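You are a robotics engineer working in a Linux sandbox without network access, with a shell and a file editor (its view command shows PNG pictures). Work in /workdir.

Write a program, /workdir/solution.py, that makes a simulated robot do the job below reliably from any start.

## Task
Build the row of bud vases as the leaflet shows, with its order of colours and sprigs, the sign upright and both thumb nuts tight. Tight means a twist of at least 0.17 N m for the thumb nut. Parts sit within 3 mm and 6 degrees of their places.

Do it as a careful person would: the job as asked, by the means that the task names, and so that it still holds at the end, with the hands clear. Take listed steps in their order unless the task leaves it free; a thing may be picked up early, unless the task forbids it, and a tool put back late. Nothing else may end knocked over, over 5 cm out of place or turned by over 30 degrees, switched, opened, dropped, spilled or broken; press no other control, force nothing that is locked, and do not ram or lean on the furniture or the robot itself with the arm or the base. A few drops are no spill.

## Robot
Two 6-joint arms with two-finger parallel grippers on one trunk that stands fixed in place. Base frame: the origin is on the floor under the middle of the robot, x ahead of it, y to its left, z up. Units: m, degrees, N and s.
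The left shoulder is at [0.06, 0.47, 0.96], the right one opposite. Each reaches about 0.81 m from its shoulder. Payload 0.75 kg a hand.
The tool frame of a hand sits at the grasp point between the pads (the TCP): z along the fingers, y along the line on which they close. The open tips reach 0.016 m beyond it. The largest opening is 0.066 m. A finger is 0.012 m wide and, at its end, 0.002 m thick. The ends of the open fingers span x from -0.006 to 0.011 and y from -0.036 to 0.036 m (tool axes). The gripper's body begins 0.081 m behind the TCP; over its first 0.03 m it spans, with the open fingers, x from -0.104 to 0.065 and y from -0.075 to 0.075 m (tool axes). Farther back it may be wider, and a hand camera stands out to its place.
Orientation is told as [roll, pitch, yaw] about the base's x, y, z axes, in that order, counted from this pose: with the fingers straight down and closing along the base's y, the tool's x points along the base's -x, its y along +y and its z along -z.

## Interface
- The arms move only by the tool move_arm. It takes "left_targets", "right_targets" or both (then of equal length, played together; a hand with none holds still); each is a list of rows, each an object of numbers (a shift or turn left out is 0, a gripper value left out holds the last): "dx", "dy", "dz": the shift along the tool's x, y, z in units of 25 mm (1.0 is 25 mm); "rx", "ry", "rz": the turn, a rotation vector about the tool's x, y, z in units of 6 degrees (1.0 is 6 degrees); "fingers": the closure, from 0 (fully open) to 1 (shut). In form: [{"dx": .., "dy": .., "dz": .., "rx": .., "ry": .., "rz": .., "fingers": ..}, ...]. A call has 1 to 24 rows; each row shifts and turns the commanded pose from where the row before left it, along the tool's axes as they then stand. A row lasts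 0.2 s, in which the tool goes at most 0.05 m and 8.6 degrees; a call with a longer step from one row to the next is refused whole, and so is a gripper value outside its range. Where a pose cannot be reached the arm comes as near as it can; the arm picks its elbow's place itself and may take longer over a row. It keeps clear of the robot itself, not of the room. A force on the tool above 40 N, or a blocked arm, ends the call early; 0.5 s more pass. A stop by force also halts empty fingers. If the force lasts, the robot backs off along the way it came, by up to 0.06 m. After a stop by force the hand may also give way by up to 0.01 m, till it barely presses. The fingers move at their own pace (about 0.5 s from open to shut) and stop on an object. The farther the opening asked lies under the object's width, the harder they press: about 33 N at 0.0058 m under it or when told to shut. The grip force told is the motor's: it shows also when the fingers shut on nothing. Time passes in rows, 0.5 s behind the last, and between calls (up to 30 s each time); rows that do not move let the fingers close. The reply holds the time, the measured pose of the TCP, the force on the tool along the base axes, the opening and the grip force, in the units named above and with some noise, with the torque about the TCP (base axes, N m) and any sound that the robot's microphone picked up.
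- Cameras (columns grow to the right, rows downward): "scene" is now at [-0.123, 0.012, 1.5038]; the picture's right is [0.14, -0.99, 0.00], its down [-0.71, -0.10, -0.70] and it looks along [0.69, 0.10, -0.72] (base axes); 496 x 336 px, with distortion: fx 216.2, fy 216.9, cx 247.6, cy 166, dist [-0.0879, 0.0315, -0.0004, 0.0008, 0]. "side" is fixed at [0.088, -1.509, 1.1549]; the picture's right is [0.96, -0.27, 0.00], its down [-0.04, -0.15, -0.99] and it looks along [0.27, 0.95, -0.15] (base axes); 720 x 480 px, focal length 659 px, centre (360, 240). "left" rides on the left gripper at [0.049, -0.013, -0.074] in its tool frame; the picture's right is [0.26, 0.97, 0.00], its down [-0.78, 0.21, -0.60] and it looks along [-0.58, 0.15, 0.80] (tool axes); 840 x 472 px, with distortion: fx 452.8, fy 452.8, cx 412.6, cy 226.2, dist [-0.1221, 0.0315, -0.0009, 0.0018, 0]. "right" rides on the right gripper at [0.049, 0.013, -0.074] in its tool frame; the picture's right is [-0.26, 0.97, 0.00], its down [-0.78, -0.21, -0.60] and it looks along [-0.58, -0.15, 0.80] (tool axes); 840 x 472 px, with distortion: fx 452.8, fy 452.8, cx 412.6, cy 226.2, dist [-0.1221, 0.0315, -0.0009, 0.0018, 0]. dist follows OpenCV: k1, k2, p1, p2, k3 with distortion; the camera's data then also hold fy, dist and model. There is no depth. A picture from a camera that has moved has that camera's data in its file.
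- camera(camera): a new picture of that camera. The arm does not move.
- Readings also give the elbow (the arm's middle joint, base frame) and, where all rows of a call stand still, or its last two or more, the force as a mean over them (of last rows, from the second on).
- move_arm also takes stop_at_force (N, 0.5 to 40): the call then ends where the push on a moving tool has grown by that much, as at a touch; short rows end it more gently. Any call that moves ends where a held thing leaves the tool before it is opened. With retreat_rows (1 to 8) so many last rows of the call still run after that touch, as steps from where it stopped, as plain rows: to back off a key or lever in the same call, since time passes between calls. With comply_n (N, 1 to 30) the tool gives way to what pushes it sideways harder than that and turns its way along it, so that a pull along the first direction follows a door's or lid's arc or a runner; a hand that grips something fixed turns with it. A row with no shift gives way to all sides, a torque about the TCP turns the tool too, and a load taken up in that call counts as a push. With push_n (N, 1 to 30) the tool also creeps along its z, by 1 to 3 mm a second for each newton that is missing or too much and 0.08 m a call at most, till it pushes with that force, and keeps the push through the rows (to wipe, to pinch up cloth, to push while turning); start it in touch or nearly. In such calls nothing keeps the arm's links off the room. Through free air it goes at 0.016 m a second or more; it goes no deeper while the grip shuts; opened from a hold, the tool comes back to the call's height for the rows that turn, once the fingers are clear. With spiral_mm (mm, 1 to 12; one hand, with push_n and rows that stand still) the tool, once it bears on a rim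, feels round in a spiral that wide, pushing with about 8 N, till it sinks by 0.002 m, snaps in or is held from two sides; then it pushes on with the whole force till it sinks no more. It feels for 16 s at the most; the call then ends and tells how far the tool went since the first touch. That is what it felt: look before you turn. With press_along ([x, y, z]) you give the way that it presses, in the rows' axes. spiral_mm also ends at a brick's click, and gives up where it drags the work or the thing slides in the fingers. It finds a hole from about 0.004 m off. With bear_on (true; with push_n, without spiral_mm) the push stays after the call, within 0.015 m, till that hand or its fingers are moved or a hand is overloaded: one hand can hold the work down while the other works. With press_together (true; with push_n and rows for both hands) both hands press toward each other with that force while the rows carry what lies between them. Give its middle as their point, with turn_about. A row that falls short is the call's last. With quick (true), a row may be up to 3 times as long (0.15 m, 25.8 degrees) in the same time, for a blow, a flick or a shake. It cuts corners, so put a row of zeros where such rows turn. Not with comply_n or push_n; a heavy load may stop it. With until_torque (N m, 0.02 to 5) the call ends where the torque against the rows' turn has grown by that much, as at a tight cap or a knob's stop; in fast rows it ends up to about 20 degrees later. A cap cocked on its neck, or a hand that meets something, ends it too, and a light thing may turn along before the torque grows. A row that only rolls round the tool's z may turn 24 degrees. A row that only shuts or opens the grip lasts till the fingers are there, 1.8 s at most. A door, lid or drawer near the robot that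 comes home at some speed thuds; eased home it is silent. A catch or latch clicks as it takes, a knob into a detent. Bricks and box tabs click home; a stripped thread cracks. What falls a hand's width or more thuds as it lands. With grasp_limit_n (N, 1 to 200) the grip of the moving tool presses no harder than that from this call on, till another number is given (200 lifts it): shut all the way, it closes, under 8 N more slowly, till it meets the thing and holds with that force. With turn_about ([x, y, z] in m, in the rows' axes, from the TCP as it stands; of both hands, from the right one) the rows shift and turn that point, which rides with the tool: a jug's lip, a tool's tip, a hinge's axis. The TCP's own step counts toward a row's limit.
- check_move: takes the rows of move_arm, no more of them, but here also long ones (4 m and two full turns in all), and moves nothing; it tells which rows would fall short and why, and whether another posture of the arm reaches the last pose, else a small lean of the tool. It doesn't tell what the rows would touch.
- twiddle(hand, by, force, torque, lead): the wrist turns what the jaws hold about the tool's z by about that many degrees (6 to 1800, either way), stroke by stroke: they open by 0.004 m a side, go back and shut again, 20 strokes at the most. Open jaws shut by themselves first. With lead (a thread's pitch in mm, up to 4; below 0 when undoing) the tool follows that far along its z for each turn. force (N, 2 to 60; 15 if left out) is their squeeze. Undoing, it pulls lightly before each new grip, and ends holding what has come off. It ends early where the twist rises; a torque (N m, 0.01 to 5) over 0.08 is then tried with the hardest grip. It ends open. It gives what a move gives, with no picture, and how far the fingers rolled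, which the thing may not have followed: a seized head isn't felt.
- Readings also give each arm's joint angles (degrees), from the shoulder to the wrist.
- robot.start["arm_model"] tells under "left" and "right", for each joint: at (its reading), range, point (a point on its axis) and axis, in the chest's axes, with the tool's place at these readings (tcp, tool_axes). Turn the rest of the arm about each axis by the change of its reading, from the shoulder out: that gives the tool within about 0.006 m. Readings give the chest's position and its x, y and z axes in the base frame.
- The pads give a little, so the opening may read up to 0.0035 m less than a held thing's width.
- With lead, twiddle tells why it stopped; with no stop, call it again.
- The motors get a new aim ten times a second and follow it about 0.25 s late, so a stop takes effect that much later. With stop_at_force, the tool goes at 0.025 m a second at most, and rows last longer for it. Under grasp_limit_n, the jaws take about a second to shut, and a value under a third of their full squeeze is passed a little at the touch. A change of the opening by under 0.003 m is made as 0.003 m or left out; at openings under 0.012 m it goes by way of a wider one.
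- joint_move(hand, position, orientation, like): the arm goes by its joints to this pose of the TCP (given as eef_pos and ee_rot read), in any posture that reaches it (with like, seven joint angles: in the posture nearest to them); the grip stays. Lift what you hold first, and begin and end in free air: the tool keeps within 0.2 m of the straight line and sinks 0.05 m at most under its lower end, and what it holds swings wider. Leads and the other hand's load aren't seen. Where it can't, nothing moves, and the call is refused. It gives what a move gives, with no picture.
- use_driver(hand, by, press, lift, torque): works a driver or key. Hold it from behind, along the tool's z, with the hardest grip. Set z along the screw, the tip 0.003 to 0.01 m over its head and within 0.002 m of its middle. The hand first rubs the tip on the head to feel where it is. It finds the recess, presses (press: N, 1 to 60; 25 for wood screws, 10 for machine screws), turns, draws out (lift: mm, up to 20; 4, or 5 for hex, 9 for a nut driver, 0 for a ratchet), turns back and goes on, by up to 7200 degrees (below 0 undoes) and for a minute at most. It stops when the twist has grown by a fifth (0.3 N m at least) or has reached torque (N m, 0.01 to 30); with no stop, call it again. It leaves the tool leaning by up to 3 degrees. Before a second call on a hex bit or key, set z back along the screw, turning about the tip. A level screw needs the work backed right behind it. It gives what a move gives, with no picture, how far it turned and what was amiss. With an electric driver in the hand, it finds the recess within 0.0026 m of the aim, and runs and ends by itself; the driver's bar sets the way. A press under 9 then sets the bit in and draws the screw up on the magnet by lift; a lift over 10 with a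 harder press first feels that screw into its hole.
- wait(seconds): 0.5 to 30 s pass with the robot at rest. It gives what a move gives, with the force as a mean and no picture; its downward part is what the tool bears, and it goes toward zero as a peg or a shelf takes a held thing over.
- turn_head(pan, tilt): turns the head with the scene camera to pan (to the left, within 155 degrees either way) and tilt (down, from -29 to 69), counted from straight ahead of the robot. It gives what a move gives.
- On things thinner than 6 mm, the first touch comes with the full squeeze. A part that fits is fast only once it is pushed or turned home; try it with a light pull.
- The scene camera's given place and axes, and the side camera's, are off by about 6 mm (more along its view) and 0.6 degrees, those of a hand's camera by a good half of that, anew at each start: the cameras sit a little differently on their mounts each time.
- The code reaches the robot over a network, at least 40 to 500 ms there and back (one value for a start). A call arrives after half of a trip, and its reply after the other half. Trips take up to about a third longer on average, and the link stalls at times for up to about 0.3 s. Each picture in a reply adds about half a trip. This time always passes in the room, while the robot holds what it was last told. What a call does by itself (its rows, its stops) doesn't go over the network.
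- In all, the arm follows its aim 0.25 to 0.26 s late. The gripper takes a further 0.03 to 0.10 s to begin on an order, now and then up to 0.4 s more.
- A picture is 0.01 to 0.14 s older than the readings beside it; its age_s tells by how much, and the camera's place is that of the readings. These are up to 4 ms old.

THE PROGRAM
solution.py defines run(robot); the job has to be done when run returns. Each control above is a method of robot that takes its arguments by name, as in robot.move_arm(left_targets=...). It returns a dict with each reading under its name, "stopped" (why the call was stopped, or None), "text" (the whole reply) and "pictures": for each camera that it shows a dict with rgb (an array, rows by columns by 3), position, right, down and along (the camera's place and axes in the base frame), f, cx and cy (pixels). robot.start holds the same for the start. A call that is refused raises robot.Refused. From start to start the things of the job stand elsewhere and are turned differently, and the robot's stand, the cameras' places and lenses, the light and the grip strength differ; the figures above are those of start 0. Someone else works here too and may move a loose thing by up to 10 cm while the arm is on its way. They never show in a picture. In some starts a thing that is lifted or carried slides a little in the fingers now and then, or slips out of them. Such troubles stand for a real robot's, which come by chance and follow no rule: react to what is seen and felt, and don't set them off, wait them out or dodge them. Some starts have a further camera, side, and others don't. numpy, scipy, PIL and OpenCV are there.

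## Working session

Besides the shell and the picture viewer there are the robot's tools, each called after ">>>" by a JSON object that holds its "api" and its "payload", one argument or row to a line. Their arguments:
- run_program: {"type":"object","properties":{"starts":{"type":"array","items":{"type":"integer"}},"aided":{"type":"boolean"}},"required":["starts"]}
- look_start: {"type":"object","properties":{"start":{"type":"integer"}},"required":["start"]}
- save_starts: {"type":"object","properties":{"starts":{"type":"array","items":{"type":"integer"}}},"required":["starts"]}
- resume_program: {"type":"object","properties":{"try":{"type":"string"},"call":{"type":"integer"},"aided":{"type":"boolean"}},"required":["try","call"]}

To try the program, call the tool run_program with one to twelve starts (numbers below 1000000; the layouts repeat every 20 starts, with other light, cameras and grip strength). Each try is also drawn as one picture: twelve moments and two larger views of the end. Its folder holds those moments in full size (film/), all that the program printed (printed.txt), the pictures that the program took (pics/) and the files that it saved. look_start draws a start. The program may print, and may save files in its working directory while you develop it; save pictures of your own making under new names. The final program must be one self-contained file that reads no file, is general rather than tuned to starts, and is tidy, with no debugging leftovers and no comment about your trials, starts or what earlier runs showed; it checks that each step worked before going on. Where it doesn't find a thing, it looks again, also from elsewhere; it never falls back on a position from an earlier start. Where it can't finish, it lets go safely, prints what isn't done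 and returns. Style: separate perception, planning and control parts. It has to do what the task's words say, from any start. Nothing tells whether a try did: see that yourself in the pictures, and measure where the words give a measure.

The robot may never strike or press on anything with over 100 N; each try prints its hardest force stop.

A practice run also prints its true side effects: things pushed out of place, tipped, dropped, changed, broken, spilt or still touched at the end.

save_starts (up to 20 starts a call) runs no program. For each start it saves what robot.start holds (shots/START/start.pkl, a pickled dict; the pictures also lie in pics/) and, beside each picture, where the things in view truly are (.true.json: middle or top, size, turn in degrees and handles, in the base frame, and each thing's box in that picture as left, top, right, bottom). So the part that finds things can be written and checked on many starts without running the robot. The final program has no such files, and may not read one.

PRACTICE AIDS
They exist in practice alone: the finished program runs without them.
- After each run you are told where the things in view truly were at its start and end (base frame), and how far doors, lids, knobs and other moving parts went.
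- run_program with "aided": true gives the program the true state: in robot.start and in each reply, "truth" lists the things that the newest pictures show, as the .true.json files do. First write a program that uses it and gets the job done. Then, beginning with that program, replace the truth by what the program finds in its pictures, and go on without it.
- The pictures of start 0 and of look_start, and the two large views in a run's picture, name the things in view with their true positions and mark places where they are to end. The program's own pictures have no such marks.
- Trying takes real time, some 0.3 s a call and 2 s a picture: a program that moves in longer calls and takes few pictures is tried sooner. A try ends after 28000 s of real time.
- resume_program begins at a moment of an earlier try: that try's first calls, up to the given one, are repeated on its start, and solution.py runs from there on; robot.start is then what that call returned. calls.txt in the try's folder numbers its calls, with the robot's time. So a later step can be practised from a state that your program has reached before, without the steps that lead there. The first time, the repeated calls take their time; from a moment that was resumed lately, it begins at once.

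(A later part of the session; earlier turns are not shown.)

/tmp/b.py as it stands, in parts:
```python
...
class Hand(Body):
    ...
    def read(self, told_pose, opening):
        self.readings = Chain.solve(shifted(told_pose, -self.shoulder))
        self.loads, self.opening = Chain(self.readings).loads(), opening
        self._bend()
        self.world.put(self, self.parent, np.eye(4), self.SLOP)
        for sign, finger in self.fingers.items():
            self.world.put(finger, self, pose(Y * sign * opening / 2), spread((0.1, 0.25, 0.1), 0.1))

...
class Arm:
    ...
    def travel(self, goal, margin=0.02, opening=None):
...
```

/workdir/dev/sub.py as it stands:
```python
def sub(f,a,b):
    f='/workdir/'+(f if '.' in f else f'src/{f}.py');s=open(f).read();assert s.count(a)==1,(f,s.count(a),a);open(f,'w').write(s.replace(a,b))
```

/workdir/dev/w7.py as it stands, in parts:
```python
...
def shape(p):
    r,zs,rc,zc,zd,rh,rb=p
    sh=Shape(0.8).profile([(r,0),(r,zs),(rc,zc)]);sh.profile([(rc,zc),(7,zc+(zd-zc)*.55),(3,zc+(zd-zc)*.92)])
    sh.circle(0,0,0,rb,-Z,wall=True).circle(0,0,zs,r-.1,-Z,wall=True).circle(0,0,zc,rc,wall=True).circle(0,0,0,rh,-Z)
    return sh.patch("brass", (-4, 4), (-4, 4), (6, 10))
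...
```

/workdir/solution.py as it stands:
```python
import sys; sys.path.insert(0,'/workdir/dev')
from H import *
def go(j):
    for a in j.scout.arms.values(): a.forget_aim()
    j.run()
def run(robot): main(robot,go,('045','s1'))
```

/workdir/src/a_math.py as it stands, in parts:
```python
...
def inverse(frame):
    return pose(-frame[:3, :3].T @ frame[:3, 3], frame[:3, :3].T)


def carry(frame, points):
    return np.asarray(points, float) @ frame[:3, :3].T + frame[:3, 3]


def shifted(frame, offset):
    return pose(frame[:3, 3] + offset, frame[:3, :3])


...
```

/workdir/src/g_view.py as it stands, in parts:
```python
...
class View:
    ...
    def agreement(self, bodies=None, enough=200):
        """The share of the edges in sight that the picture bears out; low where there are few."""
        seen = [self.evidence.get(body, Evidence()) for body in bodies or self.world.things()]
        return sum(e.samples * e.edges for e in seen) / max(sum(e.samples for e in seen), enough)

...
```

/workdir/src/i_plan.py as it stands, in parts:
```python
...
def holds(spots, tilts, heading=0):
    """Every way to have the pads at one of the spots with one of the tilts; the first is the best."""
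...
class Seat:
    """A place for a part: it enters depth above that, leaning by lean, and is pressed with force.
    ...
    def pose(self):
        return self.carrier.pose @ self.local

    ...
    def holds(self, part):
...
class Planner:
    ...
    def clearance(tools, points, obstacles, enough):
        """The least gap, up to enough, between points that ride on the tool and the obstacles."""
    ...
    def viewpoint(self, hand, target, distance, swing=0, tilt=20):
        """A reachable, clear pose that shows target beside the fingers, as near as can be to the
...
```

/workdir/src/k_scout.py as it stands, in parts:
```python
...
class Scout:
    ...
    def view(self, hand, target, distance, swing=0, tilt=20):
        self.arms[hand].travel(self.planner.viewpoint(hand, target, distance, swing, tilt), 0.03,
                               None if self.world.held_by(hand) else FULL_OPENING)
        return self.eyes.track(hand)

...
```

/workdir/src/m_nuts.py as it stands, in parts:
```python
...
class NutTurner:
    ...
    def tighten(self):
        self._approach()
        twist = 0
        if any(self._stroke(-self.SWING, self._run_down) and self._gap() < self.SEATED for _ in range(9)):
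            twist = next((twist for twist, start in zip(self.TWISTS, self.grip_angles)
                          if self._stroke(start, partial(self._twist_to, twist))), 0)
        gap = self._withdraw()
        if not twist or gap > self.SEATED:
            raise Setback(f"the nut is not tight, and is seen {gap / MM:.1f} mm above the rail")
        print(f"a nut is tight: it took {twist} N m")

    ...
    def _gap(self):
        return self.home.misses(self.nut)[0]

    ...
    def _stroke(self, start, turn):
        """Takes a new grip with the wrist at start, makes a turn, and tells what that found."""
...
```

```bash
cd /workdir; cat dev/build.py; python3 dev/build.py; wc solution.py; awk 'length>100' solution.py | wc -l; awk 'length>105{print FNR": "length}' solution.py; grep -nE '\b(log|checkpoint|mm|d6|ev)\(|\bD\.' solution.py; cat src/a_math.py
```

```text
"""concatenates src into one file without the dev lines"""
import glob,re,sys
t='\n\n\n'.join(open(f).read().strip('\n') for f in sorted(glob.glob('/workdir/src/*.py')))+'\n'
t=re.sub(r'^ *(log|checkpoint)\(.*\n','',t,flags=re.M)
compile(t,'s','exec');open(sys.argv[1] if len(sys.argv)>1 else '/workdir/solution.py','w').write(t);print(t.count('\n'),'lines')
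2448 lines
  2448  13064 117125 solution.py
54
967: 109
1213: 106
1261: 107
1572: 107
1599: 112
1605: 110
1901: 110
2285: 106
765:        self.tones = np.log(self.smooth + 12)
import itertools
from dataclasses import dataclass, replace
from functools import cache, partial
from operator import itemgetter

import cv2
import numpy as np
from scipy.spatial import ConvexHull
from scipy.spatial.transform import Rotation

# =====================================================================================
# Rigid-body helpers
# =====================================================================================

MM = 0.001
DEG = np.pi / 180
X, Y, Z = np.eye(3)
FINGERS_DOWN = np.diag([-1.0, 1.0, -1.0])


def unit(v):
    v = np.asarray(v, float)
    return v / np.maximum(np.linalg.norm(v, axis=-1, keepdims=True), 1e-12)


def length(v):
    return float(np.linalg.norm(v))


def rotation(vector):
    return cv2.Rodrigues(np.asarray(vector, float))[0]


def rotation_vector(matrix):
    return Rotation.from_matrix(matrix[:3, :3]).as_rotvec()


def wrap(angle, period=2 * np.pi):
    return (angle + period / 2) % period - period / 2


def pose(position=(0, 0, 0), axes=None):
    result = np.eye(4)
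    result[:3, 3] = position
    if axes is not None:
        result[:3, :3] = axes
    return result


def level_pose(x, y, z, yaw=0.0):
    return pose((x, y, z), rotation(Z * yaw))


def inverse(frame):
    return pose(-frame[:3, :3].T @ frame[:3, 3], frame[:3, :3].T)


def carry(frame, points):
    return np.asarray(points, float) @ frame[:3, :3].T + frame[:3, 3]


def shifted(frame, offset):
    return pose(frame[:3, 3] + offset, frame[:3, :3])


def yaw_of(frame):
    return float(np.arctan2(frame[1, 0], frame[0, 0]))


def tilt_of(frame):
    return float(np.arccos(np.clip(frame[2, 2], -1, 1)))


def difference(goal, frame):
    """Shift and turn, in the outer axes, that take frame to goal."""
    return np.r_[goal[:3, 3] - frame[:3, 3], rotation_vector(goal[:3, :3] @ frame[:3, :3].T)]


def displaced(frame, step):
    return pose(frame[:3, 3] + step[:3], rotation(step[3:]) @ frame[:3, :3])


def blend(start, goal, share):
    return displaced(start, difference(goal, start) * share)


def twist_map(frame):
    """Takes a small shift and turn in the frame's axes to one about the outer origin."""
    result = np.zeros((6, 6))
    result[:3, :3] = result[3:, 3:] = frame[:3, :3]
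    result[:3, 3:] = np.cross(frame[:3, 3], frame[:3, :3].T).T
    return result


def spread(shift_mm, turn_deg):
    """Six standard deviations; either half is one number or one for each axis."""
    return np.r_[np.ones(3) * shift_mm * MM, np.ones(3) * turn_deg * DEG]


def sliding(shift_mm, turn_deg):
    """The spread of a thing that stays flat on its support."""
    return spread((shift_mm, shift_mm, 0.02 * shift_mm), (0, 0, turn_deg))


def lattice(*axes):
    return np.stack(np.meshgrid(*axes, indexing="ij"), -1).reshape(-1, len(axes))


def spiral(k):
    """The k-th of a run of level points that fill the plane evenly, from the middle outward."""
    return rotation(Z * k * 2.4) @ X * np.sqrt(k)


def around(reach, step):
    count = int(reach / step + 1e-6)
    return np.arange(-count, count + 1) * step
```

```bash
cd /workdir && sed -n 160,370p src/i_plan.py; sed -n 1,60p src/j_control.py
```

```text
    for sign in (1, -1):
        sections = finger_sections(sign) * MM + Y * sign * opening / 2
        sections = np.concatenate([sections, (sections + np.roll(sections, 1, axis=1)) / 2], axis=1)
        points += [*np.linspace(sections[0], sections[1], 9), *np.linspace(*sections[2:], 3)]
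    for low, high in GRIPPER_BLOCKS:
        block = lattice(*(np.linspace(a, b, (b - a) // 22 + 2) for a, b in zip(low, high)))
        points.append(block[((block == low) | (block == high)).any(1)] * MM)
    return np.vstack(points)


class Planner:
    WRIST_REACH = 0.598
    STOPOVER_COST = 3
    STOPOVER_YS = (-20, -250, 210, 20, -60, 70, -110)

    def __init__(self, world):
        self.world = world

    @staticmethod
    def strain(hand, tool):
        """Zero for an easy posture, growing toward the arm's limits, infinite beyond them."""
        readings = (hand.angles_for(tool) - hand.errors[:6]) / DEG
        _, shoulder, elbow, forearm, pitch, roll = np.abs(readings)
        if shoulder > 69 or not 32 < elbow < 150 or forearm > 115 or not 14 < pitch < 120 or roll > 155:
            return np.inf
        return (max(0, shoulder / 2.5 - 26) ** 2 + max(0, 3 - elbow / 20) ** 2
                + max(0, 2.3 - pitch / 15) ** 2 + (forearm / 148) ** 2 + (roll / 148) ** 2)

    def obstacles(self, *ignored):
        """A part that is lost counts where it was last."""
        world = self.world
        bodies = (world.surroundings, world.clutter, world.platform, world.tray,
                  *world.racks.values(), *world.parts)
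        return [body for body in bodies
                if (body.located or body.parent) and not any(map(body.rides_on, ignored))]

    @staticmethod
    def clearance(tools, points, obstacles, enough):
        """The least gap, up to enough, between points that ride on the tool and the obstacles."""
        points = np.vstack([carry(tool, points) for tool in tools])
        for body in obstacles:
            local, corners = carry(inverse(body.pose), points), body.shape.corners
            near = ((local > corners.min(0) - enough) & (local < corners.max(0) + enough)).all(1)
            if near.any():
                enough = min(enough, body.shape.gaps(local[near]).min())
            if enough < -2 * MM:
                break
        return enough

    def room(self, hand, tools, enough):
        """The clearance of a hand, with what it holds, from the things."""
        held, points = self.world.held_by(hand), gripper_points(hand.opening)
        if held:
            points = np.vstack([points, carry(held.local, held.shape.surface())])
        return self.clearance(tools, points, self.obstacles(hand), enough)

    def elbow_room(self, hand, tools, enough):
        """The clearance of a hand and its forearm from the other arm."""
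        other, forearm = self.world.other(hand).solids, hand.forearm
        enough = self.clearance(tools, gripper_points(hand.opening), other, enough)
        return self.clearance(map(forearm.pose_for, tools), forearm.shape.surface(), other, enough)

    def viewpoint(self, hand, target, distance, swing=0, tilt=20):
        """A reachable, clear pose that shows target beside the fingers, as near as can be to the
        one asked for; swing, from the arm's own line, and tilt are in degrees."""
        outward, other = target - hand.shoulder, self.world.other(hand)
        screens = other, other.forearm, self.world.platform
        line = np.arctan2(outward[1], outward[0])
        sight = unit((-0.45, 0.12 * SIDES[hand.side], 0.9))
        changes = lattice(np.arange(0, 0.3, 0.02), around(60, 15), around(45, 15))
        for farther, swung, tilted in changes[np.argsort(np.abs(changes) @ (500, 1, 1))]:
            axes = hand_axes(line + (swing + swung) * DEG, (tilt + tilted) * DEG)
            tool = pose(target - axes @ (hand.camera.local[:3, 3] + (distance + farther) * sight), axes)
            sight_line = np.linspace(hand.camera.local[:3, 3], carry(inverse(tool), target), 30)
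            if (self.strain(hand, tool) < 3 and self.room(hand, [tool], 0.03) > 0.025
                    and self.elbow_room(hand, [tool], 0.05) > 0.045
                    and self.clearance([tool], sight_line, screens, 0.012) > 0.01):
                return tool
        return None

    def next_move(self, part, origin, goal):
        """The first move on the best way to a goal, with as few stopovers on the table as will do."""
        handling, reach, ahead = HANDLING[part.kind], cache(partial(self._reach, part)), {goal: 0.0}

        def best_from(start, opening=handling.openings[0], cramped=False):
            moves = []
            for seat, hand in itertools.product(ahead, self.world.hands.values()):
                for hold in [*handling.holds, *(() if seat is goal else handling.makeshifts)]:
                    placing, turn = reach(seat, hand, hold, handling.openings[seat is goal])
                    if placing < np.inf:
                        taking, taken = reach(start, hand, hold, opening, cramped)
                        if taking < np.inf:
                            moves.append(Move(hand, replace(hold, tool=taken @ hold.tool), seat,
                                              turn @ taken.T, (opening + hold.wider) * MM,
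                                              taking + hold.cost + placing + ahead[seat]))
            return min(moves, key=lambda move: move.cost, default=None)

        standing, lying = self._stopovers(part)
        for stops in ([], standing, standing + lying, standing + lying, lying):
            onward = {stop: best_from(stop) for stop in stops}
            ahead.update({stop: move.cost + self.STOPOVER_COST for stop, move in onward.items() if move})
            if move := best_from(origin):
                return move
        return (best_from(origin, (handling.openings[0] + handling.width) / 2 + 2, True)
                or best_from(origin, handling.width + 3, True))

    def set_down(self, part, hold, seats):
        """The move to the first of the seats, or else a stopover, that suits a part as it is held.
        The last resort is to lower it onto the table as it hangs."""
        hold, hanging = replace(hold, tool=inverse(part.local)), pose(axes=FINGERS_DOWN) @ part.local
        hanging[2, 3] -= min(carry(hanging, part.shape.surface())[:, 2].min(), -0.018)
        for seat in itertools.chain(seats, *self._stopovers(part),
                                    self._free_seats(part, hanging, self.STOPOVER_YS)):
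            cost, turn = self._reach(part, seat, part.parent, hold, HANDLING[part.kind].openings[1])
            if cost < np.inf:
                return Move(part.parent, hold, seat, turn)
        return None

    def _reach(self, part, seat, hand, hold, opening, cramped=False):
        """The cost of a hold at a seat, with its ways in and out, and the part's best turn for it.
        In a cramped place the fingers may brush past things."""
        lift, options = seat.depth + HOVER, []
        for angle in HANDLING[part.kind].turns:
            turn = level_pose(0, 0, 0, angle * DEG)
            tool = seat.entry @ turn @ hold.tool
            if tool[2, 2] < -0.1 and abs(tool[2, 1]) < (0.72 if cramped else 0.3):
                strain = max(self.strain(hand, shifted(tool, Z * up)) for up in (0, lift))
                strain += 0.3 * self.strain(hand, backed(tool, APPROACH)) + (tool[2, 1] / 0.25) ** 2
                options.append((strain + self._intrusion(tool) / (1.5 * MM), tool, turn))
        others = self.obstacles(part, *[self.world.clutter] * cramped)
        best, points = (np.inf, None), gripper_points((opening + hold.wider) * MM)
        for strain, tool, turn in sorted(options, key=lambda option: option[0]):
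            if strain >= best[0]:
                break
            way = [backed(tool, APPROACH * share) for share in (0, 0.2, 0.5, 1)]
            way += [shifted(tool, Z * lift * share) for share in (0.2, 0.5, 1)]
            gap = self.clearance(way, points, others, 0.012)
            if gap > -MM:  # the quicker ways down and up need more room
                shafts = [shifted(way[k], Z * up) for k in (3, -1) for up in np.arange(0.012, 0.14, 0.012)]
                gap = self.clearance(shafts, points, others, gap + 4 * MM) - 4 * MM
            cost = strain + 3 * (1 - gap / 0.012) ** 2
            if gap > (-MM if cramped else MM) and cost < best[0]:
                best = cost, turn
        return best

    def _intrusion(self, tool):
        """How far the pads reach in among the things beside the tray, which they might pinch."""
        clutter = self.world.clutter
        return max(0, -clutter.shape.gaps(carry(inverse(clutter.pose) @ tool, [PAD]))[0])

    def _stopovers(self, part):
        """Seats on the table before the tray: those to stand a part on, and those to lay it on."""
        stops = [], []
        heights = {pitch: height for pitch, height, _ in reversed(RESTS[part.kind]) if pitch <= 90}
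        for pitch, height in heights.items():
            ys = self.STOPOVER_YS[:3] if pitch else self.STOPOVER_YS
            for turn in range(0, 360, 30) if pitch else (0,):
                stops[pitch > 0].extend(self._free_seats(part, resting(part, pitch, height, turn), ys))
        return stops

    def _free_seats(self, part, attitude, ys):
        points, others = part.shape.surface(), self.obstacles(part, self.world.surroundings)
        x = -192 * MM - carry(attitude, points)[:, 0].max()
        for y in ys:
            seat = Seat(self.world.tray, shifted(attitude, (x, y * MM, -TRAY_HEIGHT * MM)), slack=8)
            if (part.held or not seat.holds(part)) and self.clearance([seat.pose], points, others, 0.03) > 0.02:
                yield seat

    def origin(self, part):
        """The seat that a part is in now."""
        depth = (self.rise(part) - HOVER) / MM
        return Seat(part.parent, part.local, depth, 2, 3) if depth else Seat(part.parent, part.local, slack=8)

    def rise(self, part):
        """How far a part has to be lifted to come free of a rack or seat."""
        points, others = part.shape.surface(), self.obstacles(part)
        caught = [up + 4 * MM for up in np.arange(0, 0.1, 4 * MM)
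                  if self.clearance([shifted(part.pose, Z * up)], points, others, MM) < -2 * MM]
        return HOVER + max(caught, default=0)

    def straight(self, hand, start, goal, step):
        """Joint angles along a straight line, at most step apart, drawn in where it is too far."""
        gap, path = difference(goal, start), []
        count = int(max(length(gap[:3]), length(gap[3:]) * 0.3) / step) + 1
        for k in range(count):
            tool = blend(start, goal, (k + 1) / count)
            wrist = backed(tool, Chain.LINKS[4:, 2].sum())[:3, 3] - hand.parent.position
            excess = length(wrist[:2]) - np.sqrt(max(self.WRIST_REACH ** 2 - wrist[2] ** 2, 0.01))
            path.append(hand.angles_for(shifted(tool, -unit(wrist * (1, 1, 0)) * max(excess, 0))))
        return path

    def route(self, hand, goal, margin):
        """Joint angles up, across and down to a tool pose, as low as the things between allow."""
        start, best = hand.pose, (0, None)
        shortfall = margin - self.elbow_room(hand, [start], margin)
        for height in [0, *(max(start[2, 3], goal[2, 3]) + np.arange(0, 0.22, 0.015))]:
            first, last = (shifted(end, Z * max(0, height - end[2, 3])) for end in (start, goal))
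            up = self.straight(hand, start, first, 0.015)
            down = self.straight(hand, last, last, 1) + self.straight(hand, last, goal, 0.015)
            count = int(np.abs((down[0] - up[-1]) * (0.7, 0.7, 0.5, 0.3, 0.3, 0.3)).max() / 0.02) + 3
            across = np.linspace(up[-1], down[0], count)[1:-1]
            path = [*up, *across, down[0], *down]
            gap = min(self.room(hand, list(map(hand.tool_at, across)), margin),
                      self.elbow_room(hand, list(map(hand.tool_at, path)), margin) + shortfall)
            if gap > best[0] + MM:
                best = gap, path
            if gap > margin - MM:
                break
        return best[1]


# =====================================================================================
# Control: the link to the robot, and moves of its soft arms
# =====================================================================================

class Setback(Exception):
    """A step did not work out; the text says what was seen or felt."""


class Link:
    """Passes calls to the robot and keeps the world model's hands in step with the replies."""

    def __init__(self, robot, world):
        self.robot, self.world, self.readings, self.arms = robot, world, {}, []
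        self._take(robot.start)
        self.mounts = {}
        for side in SIDES:
            picture = Picture(self.robot.camera(camera=side)["pictures"][side])
            self.mounts[side] = inverse(self.told_pose(side)) @ picture.told_pose

    def call(self, name, **arguments):
        try:
            return self._take(getattr(self.robot, name)(**arguments))
        except self.robot.Refused as refusal:
            raise Setback(f"{name} was refused: {refusal}") from refusal

    def picture(self, camera):
        picture = Picture(self.robot.camera(camera=camera)["pictures"][camera])
        if camera in SIDES:
            hand = self.world.hands[camera]
            hand.read(picture.told_pose @ inverse(self.mounts[camera]), hand.opening)
        else:
            self.world.head.local = picture.told_pose
        return picture

    def told_pose(self, side):
        turn = Rotation.from_euler("xyz", self.readings[f"{side}_ee_rot"], degrees=True)
        return pose(self.readings[f"{side}_eef_pos"], turn.as_matrix() @ FINGERS_DOWN)

    def _take(self, reply):
        self.readings.update({key: value for key, value in reply.items() if key != "pictures"})
        for side, hand in self.world.hands.items():
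            hand.read(self.told_pose(side), self.readings[f"{side}_grip_width"])
        return reply


class Lead:
    """How far each joint must be aimed past its goal against sag and friction, learnt as it moves."""

    # Degrees for each joint: fixed, for a N m of load, for the way it moves, and for both together.
    USUAL = np.array([[0, 0, 0.28, 0], [0, -0.13, 0.2, 0.06], [0, -0.14, 0.38, 0],
                      [0, -0.3, 0.12, 0], [0, -0.5, 0.12, 0], [0, 0, 0.28, 0]])
    DOUBT = np.array([[0.05, 0, 0.06, 0], [0.15, 0.02, 0.1, 0.01], [0.15, 0.03, 0.1, 0.01],
                      [0.05, 0.2, 0.05, 0.1], [0.05, 0.2, 0.05, 0.1], [0.1, 0, 0.1, 0]])

    def __init__(self):
        self.weights = self.USUAL.copy()
        self.covariances = np.array([np.diag(row ** 2) for row in self.DOUBT])

    def predict(self, loads, senses):
        return (self.weights * self._terms(loads, senses)).sum(1) * DEG
```

```bash
cd /workdir && for n in 967 1213 1261 1572 1599 1605 1901 2285; do sed -n "${n}p" solution.py; done; python3 - <<'EOF'
import ast,re,collections
src=open('/workdir/solution.py').read();t=ast.parse(src)
words=collections.Counter(re.findall(r'[A-Za-z_]\w*',src))
for n in ast.walk(t):
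    if isinstance(n,(ast.FunctionDef,ast.ClassDef)) and words[n.name]<2: print('unused',n.name)
    if isinstance(n,ast.Name) and isinstance(n.ctx,ast.Store) and words[n.id]<2: print('unused var',n.id,n.lineno)
    if isinstance(n,ast.Attribute) and isinstance(n.ctx,ast.Store) and words[n.attr]<2: print('unused attr',n.attr)
    if isinstance(n,ast.alias) and words[n.asname or n.name]<2: print('unused import',n.name)
    if isinstance(n,ast.FunctionDef):
        st={x.id for x in ast.walk(n) if isinstance(x,ast.Name) and isinstance(x.ctx,ast.Store)}|{a.arg for a in n.args.args}
        ld={x.id for x in ast.walk(n) if isinstance(x,ast.Name) and isinstance(x.ctx,ast.Load)}
        u=st-ld-{'_','self'}
        if u: print(n.name,u)
EOF
grep -nE '#' solution.py | grep -v '# ====' | cut -c1-140; grep -nE 'open\(|import |print\(' solution.py | cut -c1-120
```

```text
            if agreement > best[0] + gain and (self.evidence[body].confirms or self.agreement(riders) > 0.6):
            if sum(view.evidence[body].samples for body in riders) > 150 and view.agreement(riders) < 0.5:
            world.put(part, tray, inverse(tray.pose) @ found, doubt, pose(carry(found, part.shape.middle)))
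                shafts = [shifted(way[k], Z * up) for k in (3, -1) for up in np.arange(0.012, 0.14, 0.012)]
            if (part.held or not seat.holds(part)) and self.clearance([seat.pose], points, others, 0.03) > 0.02:
        return Seat(part.parent, part.local, depth, 2, 3) if depth else Seat(part.parent, part.local, slack=8)
            arm.travel(self.planner.viewpoint(hand, target, distance, sign * swing, tilt), 0.04, opening * MM)
        if any(self._stroke(-self.SWING, self._run_down) and self._gap() < self.SEATED for _ in range(9)):
12:# Rigid-body helpers
120:# Shapes: the edges that a thing shows, and the solids with which it hides other things
129:        self.creases = np.zeros((0, 14))  # point, tangent, two face normals, edge number, step
130:        self.turned = np.zeros((0, 6))    # radius, height, their slopes, edge number, step
131:        self.hulls = []                   # outward planes of each convex solid
132:        self.drums = []                   # radius, bottom, top
134:        self.patches = []                 # colour, points that show it
271:# The robot's build
280:# Least and greatest corners, in mm along the tool's axes: slide, camera, bracket and wrist.
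335:    WEIGHTS = ((1, 0.5, 9.8), (2, 1.0, 7.8), (5, 0.0, 8.8))  # link, share of its length, newtons
373:# The kit: sizes of its parts and of the tray it comes on, and the leaflet's order
376:VASE_COLOURS = ("red", "orange", "white", "green", "blue", "purple")  # from the left
379:# In millimetres. The base's x points away from its sign slot, its y to the left.
388:# How each kind of part can rest on a level top: its pitch in degrees, the height of its middle
389:# in millimetres, and the turns about the vertical that look different.
401:# Log ratios red/green and blue/green, and log brightness against the tray's wood.
506:# World model: the poses of the robot's and the kit's parts, with one joint covariance
741:# Perception: pictures
847:# Perception: fitting the world model to a picture, and searching a picture for a part
1119:            shared = 1 + 0.18 * np.bincount(samples.edges)[samples.edges]  # one edge, one error
1179:# Perception: looking at the scene
1198:        for sprig in self.world.sprigs:  # they stand loosely, and their lean drifts
1276:# Planning: viewpoints, grips and routes
1279:PAD = np.array([0.003, 0, 0.010])  # where the fingers bear, in the tool's axes
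1280:APPROACH = 0.05                    # the straight way of the fingers to a part
1281:HOVER = 0.016                      # how far above a seat a part arrives
1294:    tool: np.ndarray  # in the part's axes
1296:    wider: float = 0  # millimetres by which the part is wider there than where it is usually held
1325:    openings: tuple            # to come to it, and to leave it
1327:    play: float                # how far it may slide down and still be held well
1328:    turns: tuple               # those about its upright axis that leave it as good as before
1332:    shut: float = 0            # the opening asked for, which spares a thin part the full squeeze
1353:    # Steeper fingers would wedge against a sprig's head as they close.
1397:    turn: np.ndarray  # of the part against the seat's axes
1419:    # The sign goes in leaning forward, which keeps the knuckles off the vases behind it.
1571:            if gap > -MM:  # the quicker ways down and up need more room
1646:# Control: the link to the robot, and moves of its soft arms
1693:    # Degrees for each joint: fixed, for a N m of load, for the way it moves, and for both together.
1724:    STIFFNESS = np.array([43, 265, 227, 78, 60, 10.4])  # N m for a radian
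1854:# Skills: taking the cameras to where things can be seen
1858:    # Target on the tray in mm, distance in m, swing and tilt in degrees and opening in mm, for the
1859:    # left hand. The postures differ enough to tell the errors of the arm's joints apart.
1866:        self.cleared = set()  # parts that were missed in this step, and yet were in their places
1989:# Skills: picking parts up and setting them in their seats
2087:            # From where the hand takes the sign, its camera sees only the sign's edge.
2249:# Skills: running a thumb nut down its stud
2253:    SWING = 165 * DEG  # of the wrist, to either side
2255:    SEATED = 2.8 * MM  # the most that the camera may see between a seated nut and the rail
2256:    # In N m, all above the 0.17 that count as tight. The fingers may slip before the first ones.
2264:        # The fingers turn the nut hardest from one of its flats, so each grip comes at a new angle.
2359:        # The wrist's friction is what it read while the nut ran free, and grows with the load.
2365:# The job
1:import itertools
2:from dataclasses import dataclass, replace
3:from functools import cache, partial
4:from operator import itemgetter
6:import cv2
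7:import numpy as np
8:from scipy.spatial import ConvexHull
9:from scipy.spatial.transform import Rotation
2291:        print(f"a nut is tight: it took {twist} N m")
2386:            print("NOT DONE: " + "; ".join(text for text, _ in self.steps) if self.steps else "done")
2417:                print(f"{text}: {setback}")
2444:                print(f"standing clear: {setback}")
```

```bash
cd /workdir/dev && cat > j5.py <<'EOF'
from sub import sub
sub('g_view','''            if agreement > best[0] + gain and (self.evidence[body].confirms or self.agreement(riders) > 0.6):
''','''            borne_out = self.evidence[body].confirms or self.agreement(riders) > 0.6
            if borne_out and agreement > best[0] + gain:
''')
sub('h_eyes','''            if sum(view.evidence[body].samples for body in riders) > 150 and view.agreement(riders) < 0.5:
''','''            in_sight = sum(view.evidence[body].samples for body in riders) > 150
            if in_sight and view.agreement(riders) < 0.5:
''')
sub('h_eyes','''            world.put(part, tray, inverse(tray.pose) @ found, doubt, pose(carry(found, part.shape.middle)))
''','''            middle = pose(carry(found, part.shape.middle))
            world.put(part, tray, inverse(tray.pose) @ found, doubt, middle)
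''')
sub('i_plan','''                shafts = [shifted(way[k], Z * up) for k in (3, -1) for up in np.arange(0.012, 0.14, 0.012)]
''','''                shafts = [shifted(way[k], Z * up)
                          for k in (3, -1) for up in np.arange(0.012, 0.14, 0.012)]
''')
sub('i_plan','''            if (part.held or not seat.holds(part)) and self.clearance([seat.pose], points, others, 0.03) > 0.02:
''','''            elsewhere = part.held or not seat.holds(part)
            if elsewhere and self.clearance([seat.pose], points, others, 0.03) > 0.02:
''')
sub('i_plan','''        return Seat(part.parent, part.local, depth, 2, 3) if depth else Seat(part.parent, part.local, slack=8)
''','''        if depth:
            return Seat(part.parent, part.local, depth, force=2, slack=3)
        return Seat(part.parent, part.local, slack=8)
''')
sub('k_scout','''            arm.travel(self.planner.viewpoint(hand, target, distance, sign * swing, tilt), 0.04, opening * MM)
''','''            viewpoint = self.planner.viewpoint(hand, target, distance, sign * swing, tilt)
            arm.travel(viewpoint, 0.04, opening * MM)
''')
sub('m_nuts','''        twist = 0
        if any(self._stroke(-self.SWING, self._run_down) and self._gap() < self.SEATED for _ in range(9)):
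''','''        twist, stops = 0, (self._stroke(-self.SWING, self._run_down) for _ in range(9))
        if any(stopped and self._gap() < self.SEATED for stopped in stops):
''')
EOF
python3 j5.py && cd .. && python3 dev/build.py && awk 'length>105' solution.py | wc -l; mkdir -p dev/snap/049 && cp src/* dev/snap/049/ && cp solution.py dev/snap/049_solution.py; df -h . | tail -1
```

```text
2456 lines
0
/dev/vda        252G  9.6G   72G  12% /
```

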